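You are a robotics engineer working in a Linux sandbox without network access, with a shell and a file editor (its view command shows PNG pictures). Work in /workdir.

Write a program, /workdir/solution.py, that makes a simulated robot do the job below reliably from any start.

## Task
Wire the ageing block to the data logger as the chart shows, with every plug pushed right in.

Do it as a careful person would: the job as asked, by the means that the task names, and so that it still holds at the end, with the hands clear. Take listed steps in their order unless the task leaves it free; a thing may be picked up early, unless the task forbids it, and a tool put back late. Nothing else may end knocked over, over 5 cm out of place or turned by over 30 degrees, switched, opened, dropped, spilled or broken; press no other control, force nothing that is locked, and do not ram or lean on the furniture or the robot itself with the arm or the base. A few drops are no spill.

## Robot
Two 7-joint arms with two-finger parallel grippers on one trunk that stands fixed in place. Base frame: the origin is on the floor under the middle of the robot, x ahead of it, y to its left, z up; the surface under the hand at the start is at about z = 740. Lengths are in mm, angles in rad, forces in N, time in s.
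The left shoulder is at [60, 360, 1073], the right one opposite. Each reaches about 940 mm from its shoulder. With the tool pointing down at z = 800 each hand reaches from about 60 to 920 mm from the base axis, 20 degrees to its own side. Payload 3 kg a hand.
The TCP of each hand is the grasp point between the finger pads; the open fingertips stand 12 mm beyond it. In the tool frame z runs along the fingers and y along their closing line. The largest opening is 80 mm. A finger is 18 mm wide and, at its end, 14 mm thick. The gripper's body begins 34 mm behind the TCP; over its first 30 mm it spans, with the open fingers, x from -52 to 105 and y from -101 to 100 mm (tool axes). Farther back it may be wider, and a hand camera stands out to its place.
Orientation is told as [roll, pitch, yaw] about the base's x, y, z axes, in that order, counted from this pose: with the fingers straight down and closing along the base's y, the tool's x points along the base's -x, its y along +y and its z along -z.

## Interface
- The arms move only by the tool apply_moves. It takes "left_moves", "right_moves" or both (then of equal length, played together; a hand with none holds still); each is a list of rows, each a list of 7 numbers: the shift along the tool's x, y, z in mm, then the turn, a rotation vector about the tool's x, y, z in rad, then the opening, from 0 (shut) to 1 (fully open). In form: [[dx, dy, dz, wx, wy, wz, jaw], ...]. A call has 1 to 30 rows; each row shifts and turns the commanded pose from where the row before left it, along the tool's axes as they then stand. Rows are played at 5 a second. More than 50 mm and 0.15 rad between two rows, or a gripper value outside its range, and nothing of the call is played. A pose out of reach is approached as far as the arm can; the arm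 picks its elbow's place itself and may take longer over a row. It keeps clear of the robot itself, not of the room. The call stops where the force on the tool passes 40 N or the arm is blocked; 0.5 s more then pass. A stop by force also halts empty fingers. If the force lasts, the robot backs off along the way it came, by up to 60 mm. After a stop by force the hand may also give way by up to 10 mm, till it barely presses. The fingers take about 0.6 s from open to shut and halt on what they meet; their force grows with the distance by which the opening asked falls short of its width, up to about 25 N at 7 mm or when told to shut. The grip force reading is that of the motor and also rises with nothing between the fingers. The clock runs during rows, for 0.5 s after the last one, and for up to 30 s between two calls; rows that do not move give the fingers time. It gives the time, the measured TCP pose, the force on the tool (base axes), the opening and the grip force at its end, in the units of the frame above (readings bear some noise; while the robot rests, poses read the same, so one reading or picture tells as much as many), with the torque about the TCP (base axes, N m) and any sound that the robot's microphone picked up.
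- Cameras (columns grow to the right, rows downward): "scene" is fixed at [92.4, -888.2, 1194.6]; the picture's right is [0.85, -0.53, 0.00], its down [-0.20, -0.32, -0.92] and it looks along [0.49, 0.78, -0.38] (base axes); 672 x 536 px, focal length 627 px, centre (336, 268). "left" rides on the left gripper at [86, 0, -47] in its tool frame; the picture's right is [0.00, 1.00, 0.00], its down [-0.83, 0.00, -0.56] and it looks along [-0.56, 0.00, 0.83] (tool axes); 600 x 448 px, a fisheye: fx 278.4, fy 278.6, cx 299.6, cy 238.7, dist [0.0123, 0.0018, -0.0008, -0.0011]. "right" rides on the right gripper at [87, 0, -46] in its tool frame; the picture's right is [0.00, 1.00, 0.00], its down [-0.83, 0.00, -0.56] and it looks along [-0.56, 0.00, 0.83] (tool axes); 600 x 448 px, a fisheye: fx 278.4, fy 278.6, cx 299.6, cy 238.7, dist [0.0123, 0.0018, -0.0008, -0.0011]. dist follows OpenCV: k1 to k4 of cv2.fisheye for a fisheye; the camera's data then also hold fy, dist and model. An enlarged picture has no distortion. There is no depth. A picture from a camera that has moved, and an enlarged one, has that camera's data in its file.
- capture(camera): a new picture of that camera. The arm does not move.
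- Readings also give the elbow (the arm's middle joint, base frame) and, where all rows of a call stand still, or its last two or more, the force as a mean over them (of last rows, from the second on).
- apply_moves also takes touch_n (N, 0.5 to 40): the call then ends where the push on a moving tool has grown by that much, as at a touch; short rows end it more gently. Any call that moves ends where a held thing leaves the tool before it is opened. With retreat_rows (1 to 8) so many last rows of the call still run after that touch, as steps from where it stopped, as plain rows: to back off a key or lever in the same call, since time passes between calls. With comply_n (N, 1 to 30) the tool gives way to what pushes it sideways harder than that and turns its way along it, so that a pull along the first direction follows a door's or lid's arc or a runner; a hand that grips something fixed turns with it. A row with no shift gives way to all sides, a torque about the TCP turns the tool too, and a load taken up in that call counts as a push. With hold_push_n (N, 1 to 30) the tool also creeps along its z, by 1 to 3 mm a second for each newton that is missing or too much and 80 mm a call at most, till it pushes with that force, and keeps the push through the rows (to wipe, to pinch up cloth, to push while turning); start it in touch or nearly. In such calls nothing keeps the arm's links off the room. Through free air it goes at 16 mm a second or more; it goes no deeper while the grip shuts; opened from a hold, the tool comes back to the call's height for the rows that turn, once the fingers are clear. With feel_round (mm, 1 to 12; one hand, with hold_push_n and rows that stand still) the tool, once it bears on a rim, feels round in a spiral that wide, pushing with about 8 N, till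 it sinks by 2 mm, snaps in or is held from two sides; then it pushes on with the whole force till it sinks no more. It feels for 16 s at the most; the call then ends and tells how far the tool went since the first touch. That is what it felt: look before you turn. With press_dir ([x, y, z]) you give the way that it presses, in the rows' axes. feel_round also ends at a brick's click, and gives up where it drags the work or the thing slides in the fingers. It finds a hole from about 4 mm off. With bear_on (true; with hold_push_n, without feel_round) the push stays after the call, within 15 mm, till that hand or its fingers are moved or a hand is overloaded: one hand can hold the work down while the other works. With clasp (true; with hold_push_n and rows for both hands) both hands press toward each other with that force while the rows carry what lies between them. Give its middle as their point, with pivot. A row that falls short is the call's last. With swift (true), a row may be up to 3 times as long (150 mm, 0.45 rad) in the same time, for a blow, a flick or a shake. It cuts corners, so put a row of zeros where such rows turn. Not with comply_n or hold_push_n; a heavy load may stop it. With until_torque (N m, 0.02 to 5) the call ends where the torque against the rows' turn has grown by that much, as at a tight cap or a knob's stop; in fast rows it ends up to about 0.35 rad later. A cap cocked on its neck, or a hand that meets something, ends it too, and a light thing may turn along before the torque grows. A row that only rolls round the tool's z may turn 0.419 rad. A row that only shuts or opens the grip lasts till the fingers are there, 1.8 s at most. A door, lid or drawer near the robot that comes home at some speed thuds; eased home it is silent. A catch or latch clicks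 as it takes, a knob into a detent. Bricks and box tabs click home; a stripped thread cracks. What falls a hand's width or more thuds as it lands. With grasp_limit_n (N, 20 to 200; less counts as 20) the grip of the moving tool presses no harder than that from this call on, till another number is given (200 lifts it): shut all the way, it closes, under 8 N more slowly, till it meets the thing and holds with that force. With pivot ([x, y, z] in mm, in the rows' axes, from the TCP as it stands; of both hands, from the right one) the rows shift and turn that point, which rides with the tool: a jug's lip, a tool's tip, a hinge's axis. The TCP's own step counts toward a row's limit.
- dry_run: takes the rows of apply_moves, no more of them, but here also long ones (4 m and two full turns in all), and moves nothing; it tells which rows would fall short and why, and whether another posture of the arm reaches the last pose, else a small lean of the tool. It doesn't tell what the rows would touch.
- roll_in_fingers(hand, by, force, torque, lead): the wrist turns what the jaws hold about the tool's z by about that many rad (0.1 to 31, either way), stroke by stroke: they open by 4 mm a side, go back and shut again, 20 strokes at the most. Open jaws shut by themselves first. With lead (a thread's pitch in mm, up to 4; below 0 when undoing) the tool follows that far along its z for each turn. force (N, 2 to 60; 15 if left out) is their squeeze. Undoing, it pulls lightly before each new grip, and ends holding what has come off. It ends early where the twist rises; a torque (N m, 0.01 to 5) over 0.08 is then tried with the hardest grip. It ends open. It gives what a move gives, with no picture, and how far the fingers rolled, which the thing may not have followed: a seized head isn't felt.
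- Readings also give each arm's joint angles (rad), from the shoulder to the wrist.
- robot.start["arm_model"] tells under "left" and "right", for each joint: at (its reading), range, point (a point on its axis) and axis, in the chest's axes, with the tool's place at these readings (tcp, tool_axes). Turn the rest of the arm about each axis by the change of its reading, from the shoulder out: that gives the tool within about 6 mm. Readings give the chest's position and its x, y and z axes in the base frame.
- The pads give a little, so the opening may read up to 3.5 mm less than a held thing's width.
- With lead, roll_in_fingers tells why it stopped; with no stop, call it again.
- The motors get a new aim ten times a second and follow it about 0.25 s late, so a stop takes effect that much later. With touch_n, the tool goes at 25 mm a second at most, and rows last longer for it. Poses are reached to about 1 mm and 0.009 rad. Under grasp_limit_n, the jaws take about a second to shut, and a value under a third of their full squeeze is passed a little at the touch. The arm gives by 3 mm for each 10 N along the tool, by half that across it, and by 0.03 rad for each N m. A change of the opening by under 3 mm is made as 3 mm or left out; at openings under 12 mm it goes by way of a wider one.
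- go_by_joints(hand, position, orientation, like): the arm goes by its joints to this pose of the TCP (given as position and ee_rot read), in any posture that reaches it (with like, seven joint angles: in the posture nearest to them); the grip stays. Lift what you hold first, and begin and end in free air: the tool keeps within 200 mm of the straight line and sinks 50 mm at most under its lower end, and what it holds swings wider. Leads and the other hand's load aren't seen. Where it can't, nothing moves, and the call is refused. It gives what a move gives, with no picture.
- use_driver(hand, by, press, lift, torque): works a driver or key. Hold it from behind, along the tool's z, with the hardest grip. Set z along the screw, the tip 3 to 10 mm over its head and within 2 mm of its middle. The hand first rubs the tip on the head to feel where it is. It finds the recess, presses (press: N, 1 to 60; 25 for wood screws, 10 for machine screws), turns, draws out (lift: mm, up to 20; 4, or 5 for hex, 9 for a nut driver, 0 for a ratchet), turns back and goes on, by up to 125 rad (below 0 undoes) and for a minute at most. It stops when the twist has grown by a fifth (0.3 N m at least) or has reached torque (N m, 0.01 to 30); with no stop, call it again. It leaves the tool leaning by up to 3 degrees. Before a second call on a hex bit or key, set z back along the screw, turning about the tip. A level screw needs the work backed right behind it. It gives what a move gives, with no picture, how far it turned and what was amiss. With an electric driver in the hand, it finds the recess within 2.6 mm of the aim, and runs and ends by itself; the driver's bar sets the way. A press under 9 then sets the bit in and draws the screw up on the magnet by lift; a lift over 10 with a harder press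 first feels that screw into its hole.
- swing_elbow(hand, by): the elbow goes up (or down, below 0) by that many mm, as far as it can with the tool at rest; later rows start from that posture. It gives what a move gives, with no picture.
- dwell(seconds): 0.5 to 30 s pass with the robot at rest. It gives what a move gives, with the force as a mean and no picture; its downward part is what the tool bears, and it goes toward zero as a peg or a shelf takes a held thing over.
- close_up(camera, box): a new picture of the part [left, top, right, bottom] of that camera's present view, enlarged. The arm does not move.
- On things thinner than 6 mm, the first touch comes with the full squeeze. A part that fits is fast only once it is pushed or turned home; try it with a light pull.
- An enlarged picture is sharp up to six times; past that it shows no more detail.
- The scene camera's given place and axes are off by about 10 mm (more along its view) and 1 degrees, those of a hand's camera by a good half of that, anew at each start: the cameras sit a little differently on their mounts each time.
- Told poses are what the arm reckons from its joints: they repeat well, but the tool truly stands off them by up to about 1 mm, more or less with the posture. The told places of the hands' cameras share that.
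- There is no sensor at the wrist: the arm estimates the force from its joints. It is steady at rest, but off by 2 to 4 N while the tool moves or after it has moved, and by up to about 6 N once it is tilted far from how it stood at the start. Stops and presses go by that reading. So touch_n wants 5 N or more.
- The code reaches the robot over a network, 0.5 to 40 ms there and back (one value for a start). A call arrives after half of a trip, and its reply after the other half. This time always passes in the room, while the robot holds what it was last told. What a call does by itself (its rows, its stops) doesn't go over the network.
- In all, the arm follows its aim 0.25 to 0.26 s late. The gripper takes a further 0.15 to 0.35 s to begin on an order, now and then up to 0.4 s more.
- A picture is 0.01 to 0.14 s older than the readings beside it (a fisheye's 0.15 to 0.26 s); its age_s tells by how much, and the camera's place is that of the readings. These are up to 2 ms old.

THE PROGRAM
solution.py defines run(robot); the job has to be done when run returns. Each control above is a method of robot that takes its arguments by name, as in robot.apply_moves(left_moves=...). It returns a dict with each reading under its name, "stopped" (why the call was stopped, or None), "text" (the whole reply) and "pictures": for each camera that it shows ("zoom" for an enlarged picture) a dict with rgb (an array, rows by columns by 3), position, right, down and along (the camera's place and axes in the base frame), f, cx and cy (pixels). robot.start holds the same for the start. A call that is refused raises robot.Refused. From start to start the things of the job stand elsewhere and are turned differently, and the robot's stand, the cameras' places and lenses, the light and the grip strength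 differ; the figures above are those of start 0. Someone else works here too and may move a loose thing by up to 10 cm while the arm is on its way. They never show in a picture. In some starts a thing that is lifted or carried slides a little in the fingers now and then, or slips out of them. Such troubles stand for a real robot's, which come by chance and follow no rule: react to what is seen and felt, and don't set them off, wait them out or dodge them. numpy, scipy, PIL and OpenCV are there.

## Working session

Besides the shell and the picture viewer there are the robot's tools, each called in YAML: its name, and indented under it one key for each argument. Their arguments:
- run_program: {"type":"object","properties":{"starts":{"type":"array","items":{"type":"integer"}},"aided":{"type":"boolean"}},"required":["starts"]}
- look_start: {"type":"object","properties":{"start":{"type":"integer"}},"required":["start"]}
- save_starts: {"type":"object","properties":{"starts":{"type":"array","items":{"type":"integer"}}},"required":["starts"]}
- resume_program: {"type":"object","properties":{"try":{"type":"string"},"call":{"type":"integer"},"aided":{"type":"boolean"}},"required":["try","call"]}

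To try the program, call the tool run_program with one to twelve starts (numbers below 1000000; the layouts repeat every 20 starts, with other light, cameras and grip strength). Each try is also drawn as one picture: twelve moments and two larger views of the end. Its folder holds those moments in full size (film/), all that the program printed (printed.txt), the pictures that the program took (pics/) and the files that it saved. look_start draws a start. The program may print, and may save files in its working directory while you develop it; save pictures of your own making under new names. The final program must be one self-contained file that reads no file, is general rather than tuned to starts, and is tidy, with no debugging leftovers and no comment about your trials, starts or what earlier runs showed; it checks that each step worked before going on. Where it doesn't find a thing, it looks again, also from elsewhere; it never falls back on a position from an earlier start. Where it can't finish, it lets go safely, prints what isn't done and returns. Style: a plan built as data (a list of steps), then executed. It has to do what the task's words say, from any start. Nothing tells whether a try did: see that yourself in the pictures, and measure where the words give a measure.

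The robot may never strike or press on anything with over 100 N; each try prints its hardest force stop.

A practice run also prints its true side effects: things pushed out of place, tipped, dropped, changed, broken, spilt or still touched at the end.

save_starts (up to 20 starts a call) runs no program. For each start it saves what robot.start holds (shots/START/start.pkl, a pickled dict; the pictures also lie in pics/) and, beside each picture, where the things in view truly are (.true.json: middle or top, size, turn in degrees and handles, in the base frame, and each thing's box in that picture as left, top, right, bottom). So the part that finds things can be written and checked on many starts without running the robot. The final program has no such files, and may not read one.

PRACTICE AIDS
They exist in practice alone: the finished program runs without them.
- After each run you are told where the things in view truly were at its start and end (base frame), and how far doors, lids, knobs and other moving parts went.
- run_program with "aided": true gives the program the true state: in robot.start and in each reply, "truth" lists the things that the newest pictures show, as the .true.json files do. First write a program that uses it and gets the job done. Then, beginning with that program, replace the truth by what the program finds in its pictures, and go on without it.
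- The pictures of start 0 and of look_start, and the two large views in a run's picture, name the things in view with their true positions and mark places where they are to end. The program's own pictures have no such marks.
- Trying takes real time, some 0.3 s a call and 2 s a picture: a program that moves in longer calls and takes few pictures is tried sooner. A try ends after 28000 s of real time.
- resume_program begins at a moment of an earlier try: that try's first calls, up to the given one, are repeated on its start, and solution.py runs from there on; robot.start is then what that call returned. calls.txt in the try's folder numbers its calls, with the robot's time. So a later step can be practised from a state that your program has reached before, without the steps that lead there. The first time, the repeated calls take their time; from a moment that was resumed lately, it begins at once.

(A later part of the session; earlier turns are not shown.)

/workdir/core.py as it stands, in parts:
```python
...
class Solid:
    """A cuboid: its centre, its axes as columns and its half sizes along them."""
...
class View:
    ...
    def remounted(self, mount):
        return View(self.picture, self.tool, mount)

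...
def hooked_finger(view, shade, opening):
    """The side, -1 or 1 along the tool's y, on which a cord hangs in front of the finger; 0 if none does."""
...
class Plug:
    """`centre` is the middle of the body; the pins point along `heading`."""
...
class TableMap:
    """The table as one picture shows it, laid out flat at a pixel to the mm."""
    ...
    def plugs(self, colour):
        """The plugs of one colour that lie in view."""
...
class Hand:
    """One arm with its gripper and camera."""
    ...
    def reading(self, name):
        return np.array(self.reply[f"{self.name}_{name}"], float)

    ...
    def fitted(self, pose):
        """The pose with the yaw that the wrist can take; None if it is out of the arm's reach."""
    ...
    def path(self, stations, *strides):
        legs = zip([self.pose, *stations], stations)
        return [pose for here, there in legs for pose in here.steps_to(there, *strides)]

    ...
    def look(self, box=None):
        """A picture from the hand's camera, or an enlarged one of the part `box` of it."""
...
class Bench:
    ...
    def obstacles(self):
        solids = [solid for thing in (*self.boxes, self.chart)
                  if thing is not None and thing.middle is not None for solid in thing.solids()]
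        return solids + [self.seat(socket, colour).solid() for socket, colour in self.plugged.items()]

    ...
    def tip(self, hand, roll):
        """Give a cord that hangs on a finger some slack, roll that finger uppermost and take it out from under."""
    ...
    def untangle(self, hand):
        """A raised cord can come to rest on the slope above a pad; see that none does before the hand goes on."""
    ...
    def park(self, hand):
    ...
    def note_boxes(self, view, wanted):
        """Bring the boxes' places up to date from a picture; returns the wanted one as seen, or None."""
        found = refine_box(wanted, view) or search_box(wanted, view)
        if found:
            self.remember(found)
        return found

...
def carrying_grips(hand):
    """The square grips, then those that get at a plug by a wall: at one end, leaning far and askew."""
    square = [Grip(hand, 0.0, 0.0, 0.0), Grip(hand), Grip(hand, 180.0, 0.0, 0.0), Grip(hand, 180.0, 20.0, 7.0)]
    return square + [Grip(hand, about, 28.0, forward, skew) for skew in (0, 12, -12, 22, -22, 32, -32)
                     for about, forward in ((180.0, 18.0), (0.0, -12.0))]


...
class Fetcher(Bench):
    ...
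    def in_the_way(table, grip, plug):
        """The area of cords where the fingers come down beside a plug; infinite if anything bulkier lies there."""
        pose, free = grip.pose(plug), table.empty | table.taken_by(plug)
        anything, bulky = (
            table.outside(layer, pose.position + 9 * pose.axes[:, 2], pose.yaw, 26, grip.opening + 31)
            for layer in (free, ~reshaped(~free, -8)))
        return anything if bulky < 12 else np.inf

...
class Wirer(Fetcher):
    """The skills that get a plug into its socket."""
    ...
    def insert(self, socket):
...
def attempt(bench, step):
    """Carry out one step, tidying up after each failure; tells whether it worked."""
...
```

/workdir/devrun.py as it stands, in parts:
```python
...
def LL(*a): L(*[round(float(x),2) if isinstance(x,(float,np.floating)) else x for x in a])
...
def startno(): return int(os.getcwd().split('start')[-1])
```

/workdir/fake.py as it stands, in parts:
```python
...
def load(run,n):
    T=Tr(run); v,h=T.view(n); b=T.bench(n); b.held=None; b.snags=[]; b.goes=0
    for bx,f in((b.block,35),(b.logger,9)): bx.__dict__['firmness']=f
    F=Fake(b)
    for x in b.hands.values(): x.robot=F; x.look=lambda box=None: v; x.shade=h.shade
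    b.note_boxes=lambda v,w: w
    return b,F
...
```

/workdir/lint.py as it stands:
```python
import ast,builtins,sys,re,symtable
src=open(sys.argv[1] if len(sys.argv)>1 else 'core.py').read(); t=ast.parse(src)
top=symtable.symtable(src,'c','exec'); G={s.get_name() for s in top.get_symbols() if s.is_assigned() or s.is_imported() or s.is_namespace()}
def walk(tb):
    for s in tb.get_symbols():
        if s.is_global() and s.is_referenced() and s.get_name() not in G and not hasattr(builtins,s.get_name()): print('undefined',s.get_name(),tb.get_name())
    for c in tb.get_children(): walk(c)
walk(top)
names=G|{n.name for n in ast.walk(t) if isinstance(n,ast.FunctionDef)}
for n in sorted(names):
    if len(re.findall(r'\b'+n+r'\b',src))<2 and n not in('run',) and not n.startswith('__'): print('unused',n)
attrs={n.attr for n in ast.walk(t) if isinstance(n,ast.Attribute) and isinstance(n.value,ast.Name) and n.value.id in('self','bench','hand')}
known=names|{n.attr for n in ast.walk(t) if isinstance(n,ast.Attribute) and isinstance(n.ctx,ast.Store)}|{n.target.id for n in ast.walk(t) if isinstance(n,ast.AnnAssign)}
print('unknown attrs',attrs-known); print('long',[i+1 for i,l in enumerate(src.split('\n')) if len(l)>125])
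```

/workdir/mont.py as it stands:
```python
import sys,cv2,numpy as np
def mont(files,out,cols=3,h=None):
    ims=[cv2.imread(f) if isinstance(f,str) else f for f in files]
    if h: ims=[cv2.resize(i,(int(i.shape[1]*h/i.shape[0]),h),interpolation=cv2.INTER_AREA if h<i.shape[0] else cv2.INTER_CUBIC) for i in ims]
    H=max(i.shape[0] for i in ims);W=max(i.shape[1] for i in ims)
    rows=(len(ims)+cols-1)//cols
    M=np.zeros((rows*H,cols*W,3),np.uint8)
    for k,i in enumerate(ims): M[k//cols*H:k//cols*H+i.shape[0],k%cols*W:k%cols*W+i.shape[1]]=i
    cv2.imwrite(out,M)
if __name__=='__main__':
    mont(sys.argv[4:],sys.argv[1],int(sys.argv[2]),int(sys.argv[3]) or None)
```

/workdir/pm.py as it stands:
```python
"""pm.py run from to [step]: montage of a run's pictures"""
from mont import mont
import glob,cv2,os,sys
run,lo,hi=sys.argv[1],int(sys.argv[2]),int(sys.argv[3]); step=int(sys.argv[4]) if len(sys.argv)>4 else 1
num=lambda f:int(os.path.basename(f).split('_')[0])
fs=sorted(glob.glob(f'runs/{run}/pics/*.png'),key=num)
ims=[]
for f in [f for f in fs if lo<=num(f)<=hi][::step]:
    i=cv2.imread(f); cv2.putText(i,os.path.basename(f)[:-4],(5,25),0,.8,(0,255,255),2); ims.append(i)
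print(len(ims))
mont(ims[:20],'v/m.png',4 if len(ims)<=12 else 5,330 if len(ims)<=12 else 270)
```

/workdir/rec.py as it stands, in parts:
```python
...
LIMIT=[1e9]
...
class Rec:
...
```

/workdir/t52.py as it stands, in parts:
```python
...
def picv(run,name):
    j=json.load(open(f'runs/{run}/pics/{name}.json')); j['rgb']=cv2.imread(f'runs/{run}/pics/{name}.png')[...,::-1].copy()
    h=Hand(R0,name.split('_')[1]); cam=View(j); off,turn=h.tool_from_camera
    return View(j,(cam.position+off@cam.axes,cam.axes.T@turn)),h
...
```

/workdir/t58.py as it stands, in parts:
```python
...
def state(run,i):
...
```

View /workdir/v/m.png

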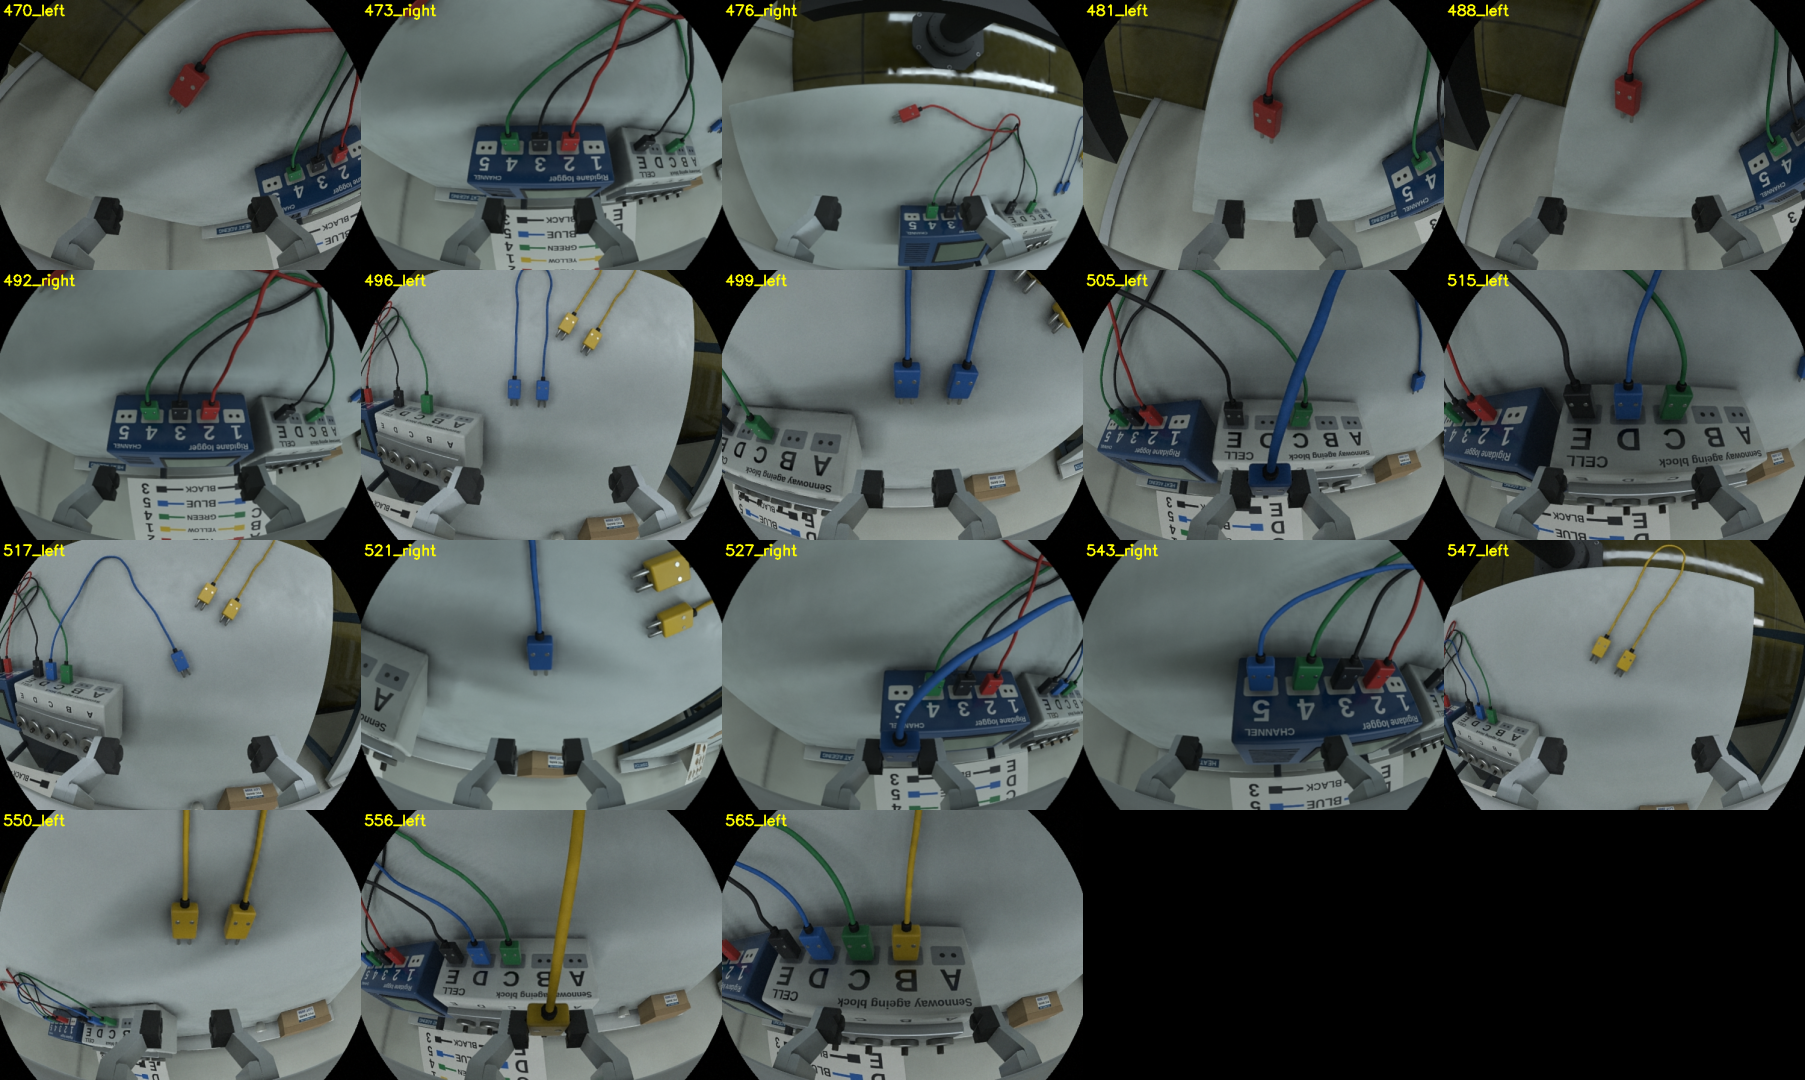

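```bash
cd /workdir; cat > t60.py <<'EOF'
from t58 import *
wiring=dict(red=('A','2'),yellow=('B','1'),green=('C','4'),blue=('D','5'),black=('E','3'))
col={s:c for c,ss in wiring.items() for s in ss}
def prep(run,lay,boxpics,plugged):
    b=state(run,lay)
    for p,box in boxpics:
        v,h=picv(run,p); v=v.remounted(b.hands[h.name].mount); x=b.note_boxes(v,getattr(b,box)); print(box,x and (x.centre,x.heading))
    b.plugged={s:col[s] for s in plugged}; b.wiring=wiring
    return b
def dump(b,n,lying):
    pickle.dump(dict(block=b.block,logger=b.logger,logger_start=b.logger_start,chart=b.chart,plugged=b.plugged,wiring=wiring,lying=lying,cams={n:(h.mount,h.shade) for n,h in b.hands.items()}),open(f'/workdir/hook_{n}.pkl','wb'))
def litter(b,run,p,colour):
    v,h=picv(run,p); H=b.hands[h.name]; v=v.remounted(H.mount); pos,A=v.tool
    fingers=[Solid(pos+A@[0,s*54,-14],A,np.array([11,15,26])) for s in(-1,1)]
    t=TableMap(v,H.shade,b.obstacles()+fingers,380); ps=t.plugs(colour)
    for pl in ps: print(p,pl.centre,round(pl.heading),pl.on_side,[round(b.in_the_way(t,g,pl),1) for g in carrying_grips(H)[:4]])
    return ps
run='058_start239'; b=prep(run,19,[('473_right','logger'),('444_left','block')],'CE234')
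ps=litter(b,run,'476_right','red'); 
P=lambda c,x,y:[Plug(c,np.array([x,y,746.5]),0.)]
dump(b,239,{'red':ps,'blue':P('blue',597,219),'yellow':P('yellow',481,310)})
litter(b,run,'176_left','black')
run='058_start228'; b=prep(run,8,[('684_right','logger'),('681_left','block')],'ABCDE1245')
for p in('687_right','725_right','757_right','781_right'): ps=litter(b,run,p,'black')
dump(b,228,{'black':litter(b,run,'687_right','black')})
run='058_start227'; b=prep(run,7,[('291_left','logger')],'BCD14')
litter(b,run,'101_left','yellow')
dump(b,227,{'blue':P('blue',560,280),'red':P('red',726,-249),'black':P('black',828,-361)})
v,_=picv(run,'317_right'); h=b.hands['right']; v=v.remounted(h.mount); h.aim=v.tool; h.reply=dict(right_force=[0,0,0]); print(h.pose, hooked_finger(v,h.shade,80))
h.manages=lambda s:(print([(x.position,x.angles) for x in s]),True)[1]; h.feel=lambda *a,**k:None
import time; t=time.time(); b.tip(h,60*hooked_finger(v,h.shade,80)); print(time.time()-t)
EOF
python t60.py; sed -n '420,430p' runs/058_start239/calls.txt; sed -n '270,276p' runs/058_start227/calls.txt
```

```text
logger (array([ 655.9, -190. ,  785.3]), np.float64(-3.3070332909948656))
block (array([680.3,  44.2, 784.4]), np.float64(-7.924647254385984))
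476_right [ 383.9 -274.1  746.5] -67 False [0, 0, 0, 0]
176_left [393.5 -93.1 746.5] -111 False [28, 32, 28, 28]
176_left [401.5  52.2 751. ] 25 True [0, 0, 0, 0]
logger (array([ 799. , -131.6,  784.5]), np.float64(6.478706682673637))
block (array([809.3, 150. , 784.1]), np.float64(13.381568326044652))
687_right [ 569.8 -146.   746.5] -178 False [0, 0, 0, 0]
725_right [ 557.9 -129.1  746.5] 168 False [0, 0, 0, 0]
757_right [ 627.8 -153.   746.5] -11 False [52, 40, 52, 68]
781_right [ 628.6 -153.1  746.5] -16 False [96, 96, 96, 92]
687_right [ 569.8 -146.   746.5] -178 False [0, 0, 0, 0]
logger (array([726.2, -94.6, 784.6]), np.float64(-3.0513900099322098))
101_left [585.  320.2 746.5] 2 False [104, 92, 104, 56]
Pose(position=array([524.6, 253. , 862.1]), yaw=np.float64(0.06912614712365439), lean=np.float64(27.838150996807446), roll=np.float64(-0.34900200892811106)) -1
[(array([524.6, 253. , 862.1]), array([ 0.1, 27.8, -0.3])), (array([524.6, 253. , 862.1]), array([ 45.1,   0. , -48. ])), (array([574.1, 203.6, 912.1]), array([ 45.1,   0. , -48. ]))]
0.013936519622802734
420 807.5 s apply_moves
421 807.5 s capture
422 812.0 s apply_moves
423 814.8 s apply_moves
424 814.8 s capture
425 814.9 s dry_run
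426 817.0 s apply_moves
427 817.0 s capture
428 819.1 s apply_moves
429 819.2 s dry_run
430 823.9 s apply_moves
270 453.5 s apply_moves
271 455.4 s apply_moves
272 456.5 s apply_moves
273 457.8 s apply_moves
274 459.3 s apply_moves
275 459.3 s capture
276 459.4 s capture
```

```bash
cd /workdir; cat > x3.py <<'EOF'
from devrun import *
def go(robot):
    n=startno(); r=Rec(robot); r.start=pickle.load(open('/workdir/shots/0/start.pkl','rb')); LIMIT[0]=400
    b=Wirer(r); S=pickle.load(open(f'/workdir/hook_{n}.pkl','rb'))
    for k in S:
        if k!='cams': setattr(b,k,S[k])
    o=r.dwell(seconds=0.5)
    for m,h in b.hands.items():
        h.reply=o; h.aim=h.tool; h.mount,h.shade=S['cams'][m]; h.yaw=h.fitted(h.pose).yaw if h.fitted(h.pose) else 0
    so=Hand.set_opening
    def sop(h,x):
        so(h,x); LL('  > width',h.name,x,h.width,h.reading('force'))
    Hand.set_opening=sop
    try:
        if n==227:
            h=b.hands['right']; h.dipped=True; b.untangle(h); LL('hook',hooked_finger(h.look(),h.shade,h.width)); b.park(h)
        else:
            b.goes=0
            LL(attempt(b,('connect',*{239:('red','A'),228:('black','3')}[n])))
    except Halt: pass
    print(open('log.txt').read()[-3000:] if 0 else 'end')
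EOF
cat > solution.py <<'EOF'
import sys; sys.path.insert(0,'/workdir')
from x3 import go
def run(robot): go(robot)
EOF
```

```text
(no output)
```

resume_program:
  try: "058_start227"
  call: 274

```text
start 227: the program ran to its end; ended at 477 s after 26 calls; force stops 1, the hardest at 40 N; side effects: none; picture: runs/059_start227/film.png
truly, at the start (base frame, mm): red lead middle [594.0, -300.0, 742.0]; red plug middle [726.0, -249.0, 746.0], turned -79.0 degrees; red plug middle [735.0, -298.0, 746.0], turned -79.0 degrees; yellow lead middle [452.0, 292.0, 740.0]; yellow plug middle [590.0, 322.0, 746.0], turned -88.0 degrees; yellow plug middle [591.0, 272.0, 746.0], turned -88.0 degrees; green lead middle [612.0, 82.0, 742.0]; green plug middle [551.0, -46.0, 746.0], turned 145.0 degrees; green plug middle [510.0, -17.0, 746.0], turned 144.0 degrees; blue lead middle [666.0, 309.0, 748.0]; blue plug middle [797.0, 357.0, 746.0], turned -80.0 degrees; blue plug middle [806.0, 307.0, 746.0], turned -80.0 degrees; black lead middle [728.0, -462.0, 742.0]; black plug middle [828.0, -361.0, 746.0], turned -55.0 degrees; black plug middle [857.0, -402.0, 746.0], turned -55.0 degrees; data logger middle [733.0, -93.0, 790.0], turned -96.0 degrees
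truly, at the end (base frame, mm): red lead middle [594.0, -300.0, 742.0]; red plug middle [726.0, -249.0, 746.0], turned -79.0 degrees; red plug middle [735.0, -298.0, 746.0], turned -79.0 degrees; yellow lead middle [554.0, 137.0, 786.0]; yellow plug middle [655.0, -8.0, 785.0], turned -96.0 degrees; yellow plug middle [655.0, 196.0, 785.0], turned -92.0 degrees; green lead middle [613.0, 52.0, 758.0]; green plug middle [650.0, -129.0, 785.0], turned -93.0 degrees; green plug middle [656.0, 155.0, 785.0], turned -91.0 degrees; blue lead middle [508.0, 132.0, 752.0]; blue plug middle [655.0, 115.0, 785.0], turned -90.0 degrees; blue plug middle [552.0, 265.0, 747.0], turned -48.0 degrees; black lead middle [728.0, -462.0, 742.0]; black plug middle [828.0, -361.0, 746.0], turned -55.0 degrees; black plug middle [857.0, -402.0, 746.0], turned -55.0 degrees
end
```

resume_program:
  try: "058_start239"
  call: 424

```text
start 239: the program ran to its end; ended at 879 s after 31 calls; force stops 2, the hardest at 40 N; side effects: none; picture: runs/060_start239/film.png
truly, at the start (base frame, mm): red lead middle [422.0, -350.0, 743.0]; red plug middle [563.0, -361.0, 746.0], turned -105.0 degrees; red plug middle [550.0, -410.0, 746.0], turned -105.0 degrees; yellow lead middle [372.0, 400.0, 742.0]; yellow plug middle [505.0, 353.0, 746.0], turned -120.0 degrees; yellow plug middle [481.0, 310.0, 746.0], turned -120.0 degrees; green lead middle [422.0, -141.0, 742.0]; green plug middle [464.0, -275.0, 746.0], turned -173.0 degrees; green plug middle [415.0, -282.0, 746.0], turned -173.0 degrees; blue lead middle [459.0, 250.0, 742.0]; blue plug middle [599.0, 269.0, 746.0], turned -93.0 degrees; blue plug middle [597.0, 219.0, 746.0], turned -93.0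 degrees; black lead middle [548.0, -351.0, 742.0]; black plug middle [690.0, -351.0, 746.0], turned -100.0 degrees; black plug middle [681.0, -400.0, 746.0], turned -100.0 degrees; data logger middle [645.0, -190.0, 790.0], turned -90.0 degrees
truly, at the end (base frame, mm): red lead middle [521.0, 5.0, 776.0]; red plug middle [624.0, 134.0, 785.0], turned -100.0 degrees; red plug middle [584.0, -146.0, 785.0], turned -93.0 degrees; yellow lead middle [372.0, 400.0, 742.0]; yellow plug middle [505.0, 353.0, 746.0], turned -120.0 degrees; yellow plug middle [481.0, 310.0, 746.0], turned -120.0 degrees; green lead middle [481.0, -73.0, 759.0]; green plug middle [610.0, 55.0, 785.0], turned -99.0 degrees; green plug middle [580.0, -226.0, 785.0], turned -93.0 degrees; blue lead middle [459.0, 250.0, 742.0]; blue plug middle [599.0, 269.0, 746.0], turned -93.0 degrees; blue plug middle [597.0, 219.0, 746.0], turned -93.0 degrees; black lead middle [490.0, -51.0, 769.0]; black plug middle [582.0, -186.0, 785.0], turned -93.0 degrees; black plug middle [597.0, -23.0, 785.0], turned 80.0 degrees; ageing block middle [683.0, 43.0, 800.0], turned -100.0 degrees
end
```

```bash
cd /workdir; cp core.py solution.py; for r in 059_start227 060_start239; do echo $r; grep -E "^ *(>|!!|hook|True|False)|STOP|heard" runs/$r/log.txt | cut -c1-200 | head -40; done; python pm.py 059_start227 0 999; cp v/m.png v/a.png; python pm.py 060_start239 0 999; python -c "
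import cv2,numpy as np
a,b=cv2.imread('v/a.png'),cv2.imread('v/m.png'); w=max(a.shape[1],b.shape[1])
p=lambda i:np.pad(i,((0,0),(0,w-i.shape[1]),(0,0)))
cv2.imwrite('v/m.png',np.vstack([p(a),p(b)]))"
```

```text
059_start227
!! a cord hangs on a finger of the right hand
  > tip right 
!! a cord hangs on a finger of the right hand
  > tip right 
hook 0
060_start239
  > pick ('left', 0.0, 20.0) (array([ 384.4, -274.5,  746.5]), -68, '') 
  > width left 0 24.6 [-0.8 -2.3 -0.2]
  > level
  > width right 0 21.2 [-0.4  5.6  3.5]
  > width left 29.0 28.8 [ 1.  -1.4 -1.4]
  > width left 0 22.5 [-1.4 -3.9 -1.3]
  > width right 44.0 44.3 [-0.5 -0.5  0.6]
  > offer A 1.0
#28 press/push_home l 2 [619.3, 135.6, 791.1] [0, -20, -10] F [-16.2, 5.1, 0.6] w 21.4  ['heard: snap']
  > width left 27.0 27.3 [ 1.2 -1.8 -2.1]
True
4
4
```

View /workdir/v/m.png

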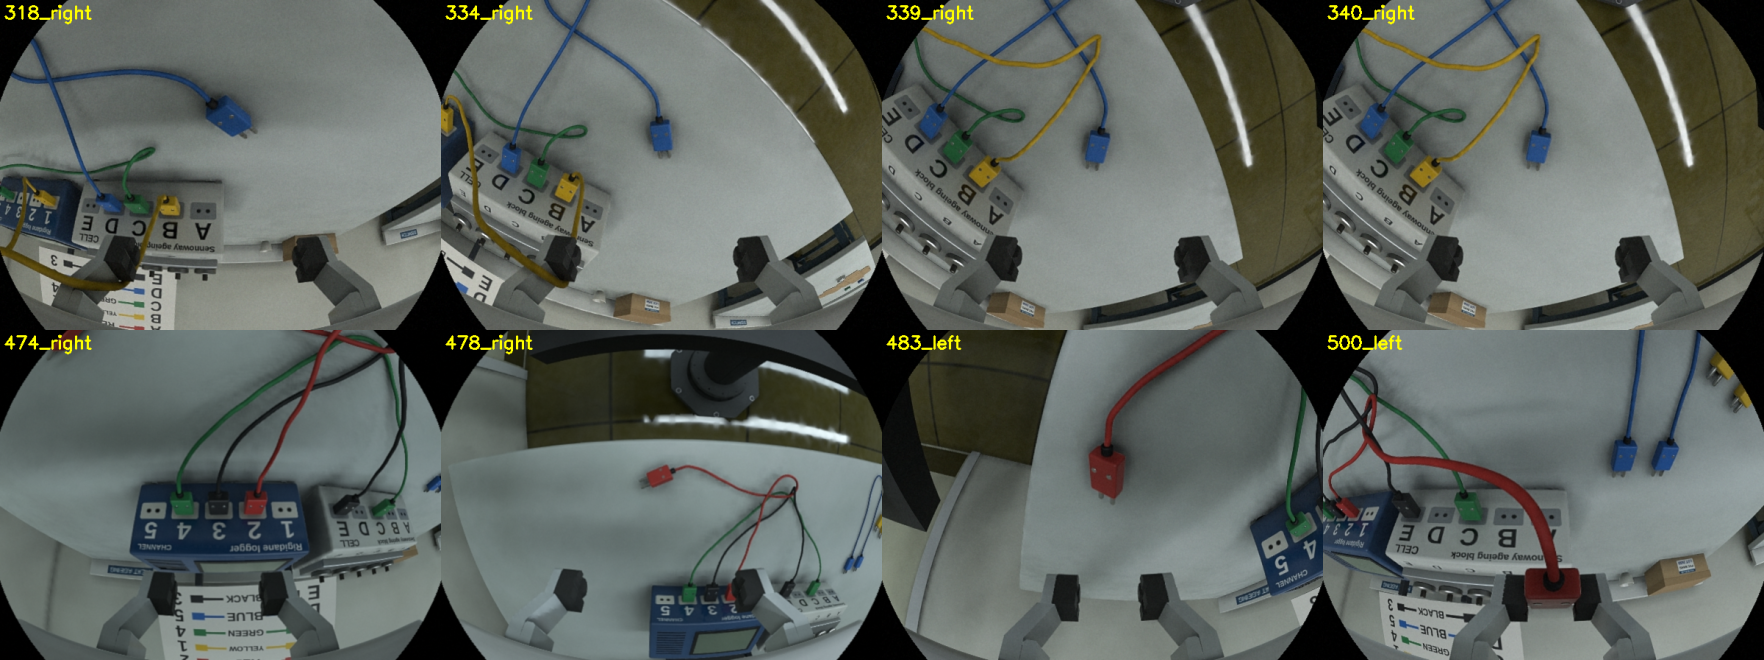

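```bash
cd /workdir; python -c "import dv"; python lint.py; cp core.py solution.py; cmp core.py solution.py; grep -c "x3\|devrun" solution.py
```

```text
unknown attrs set()
long []
0
```

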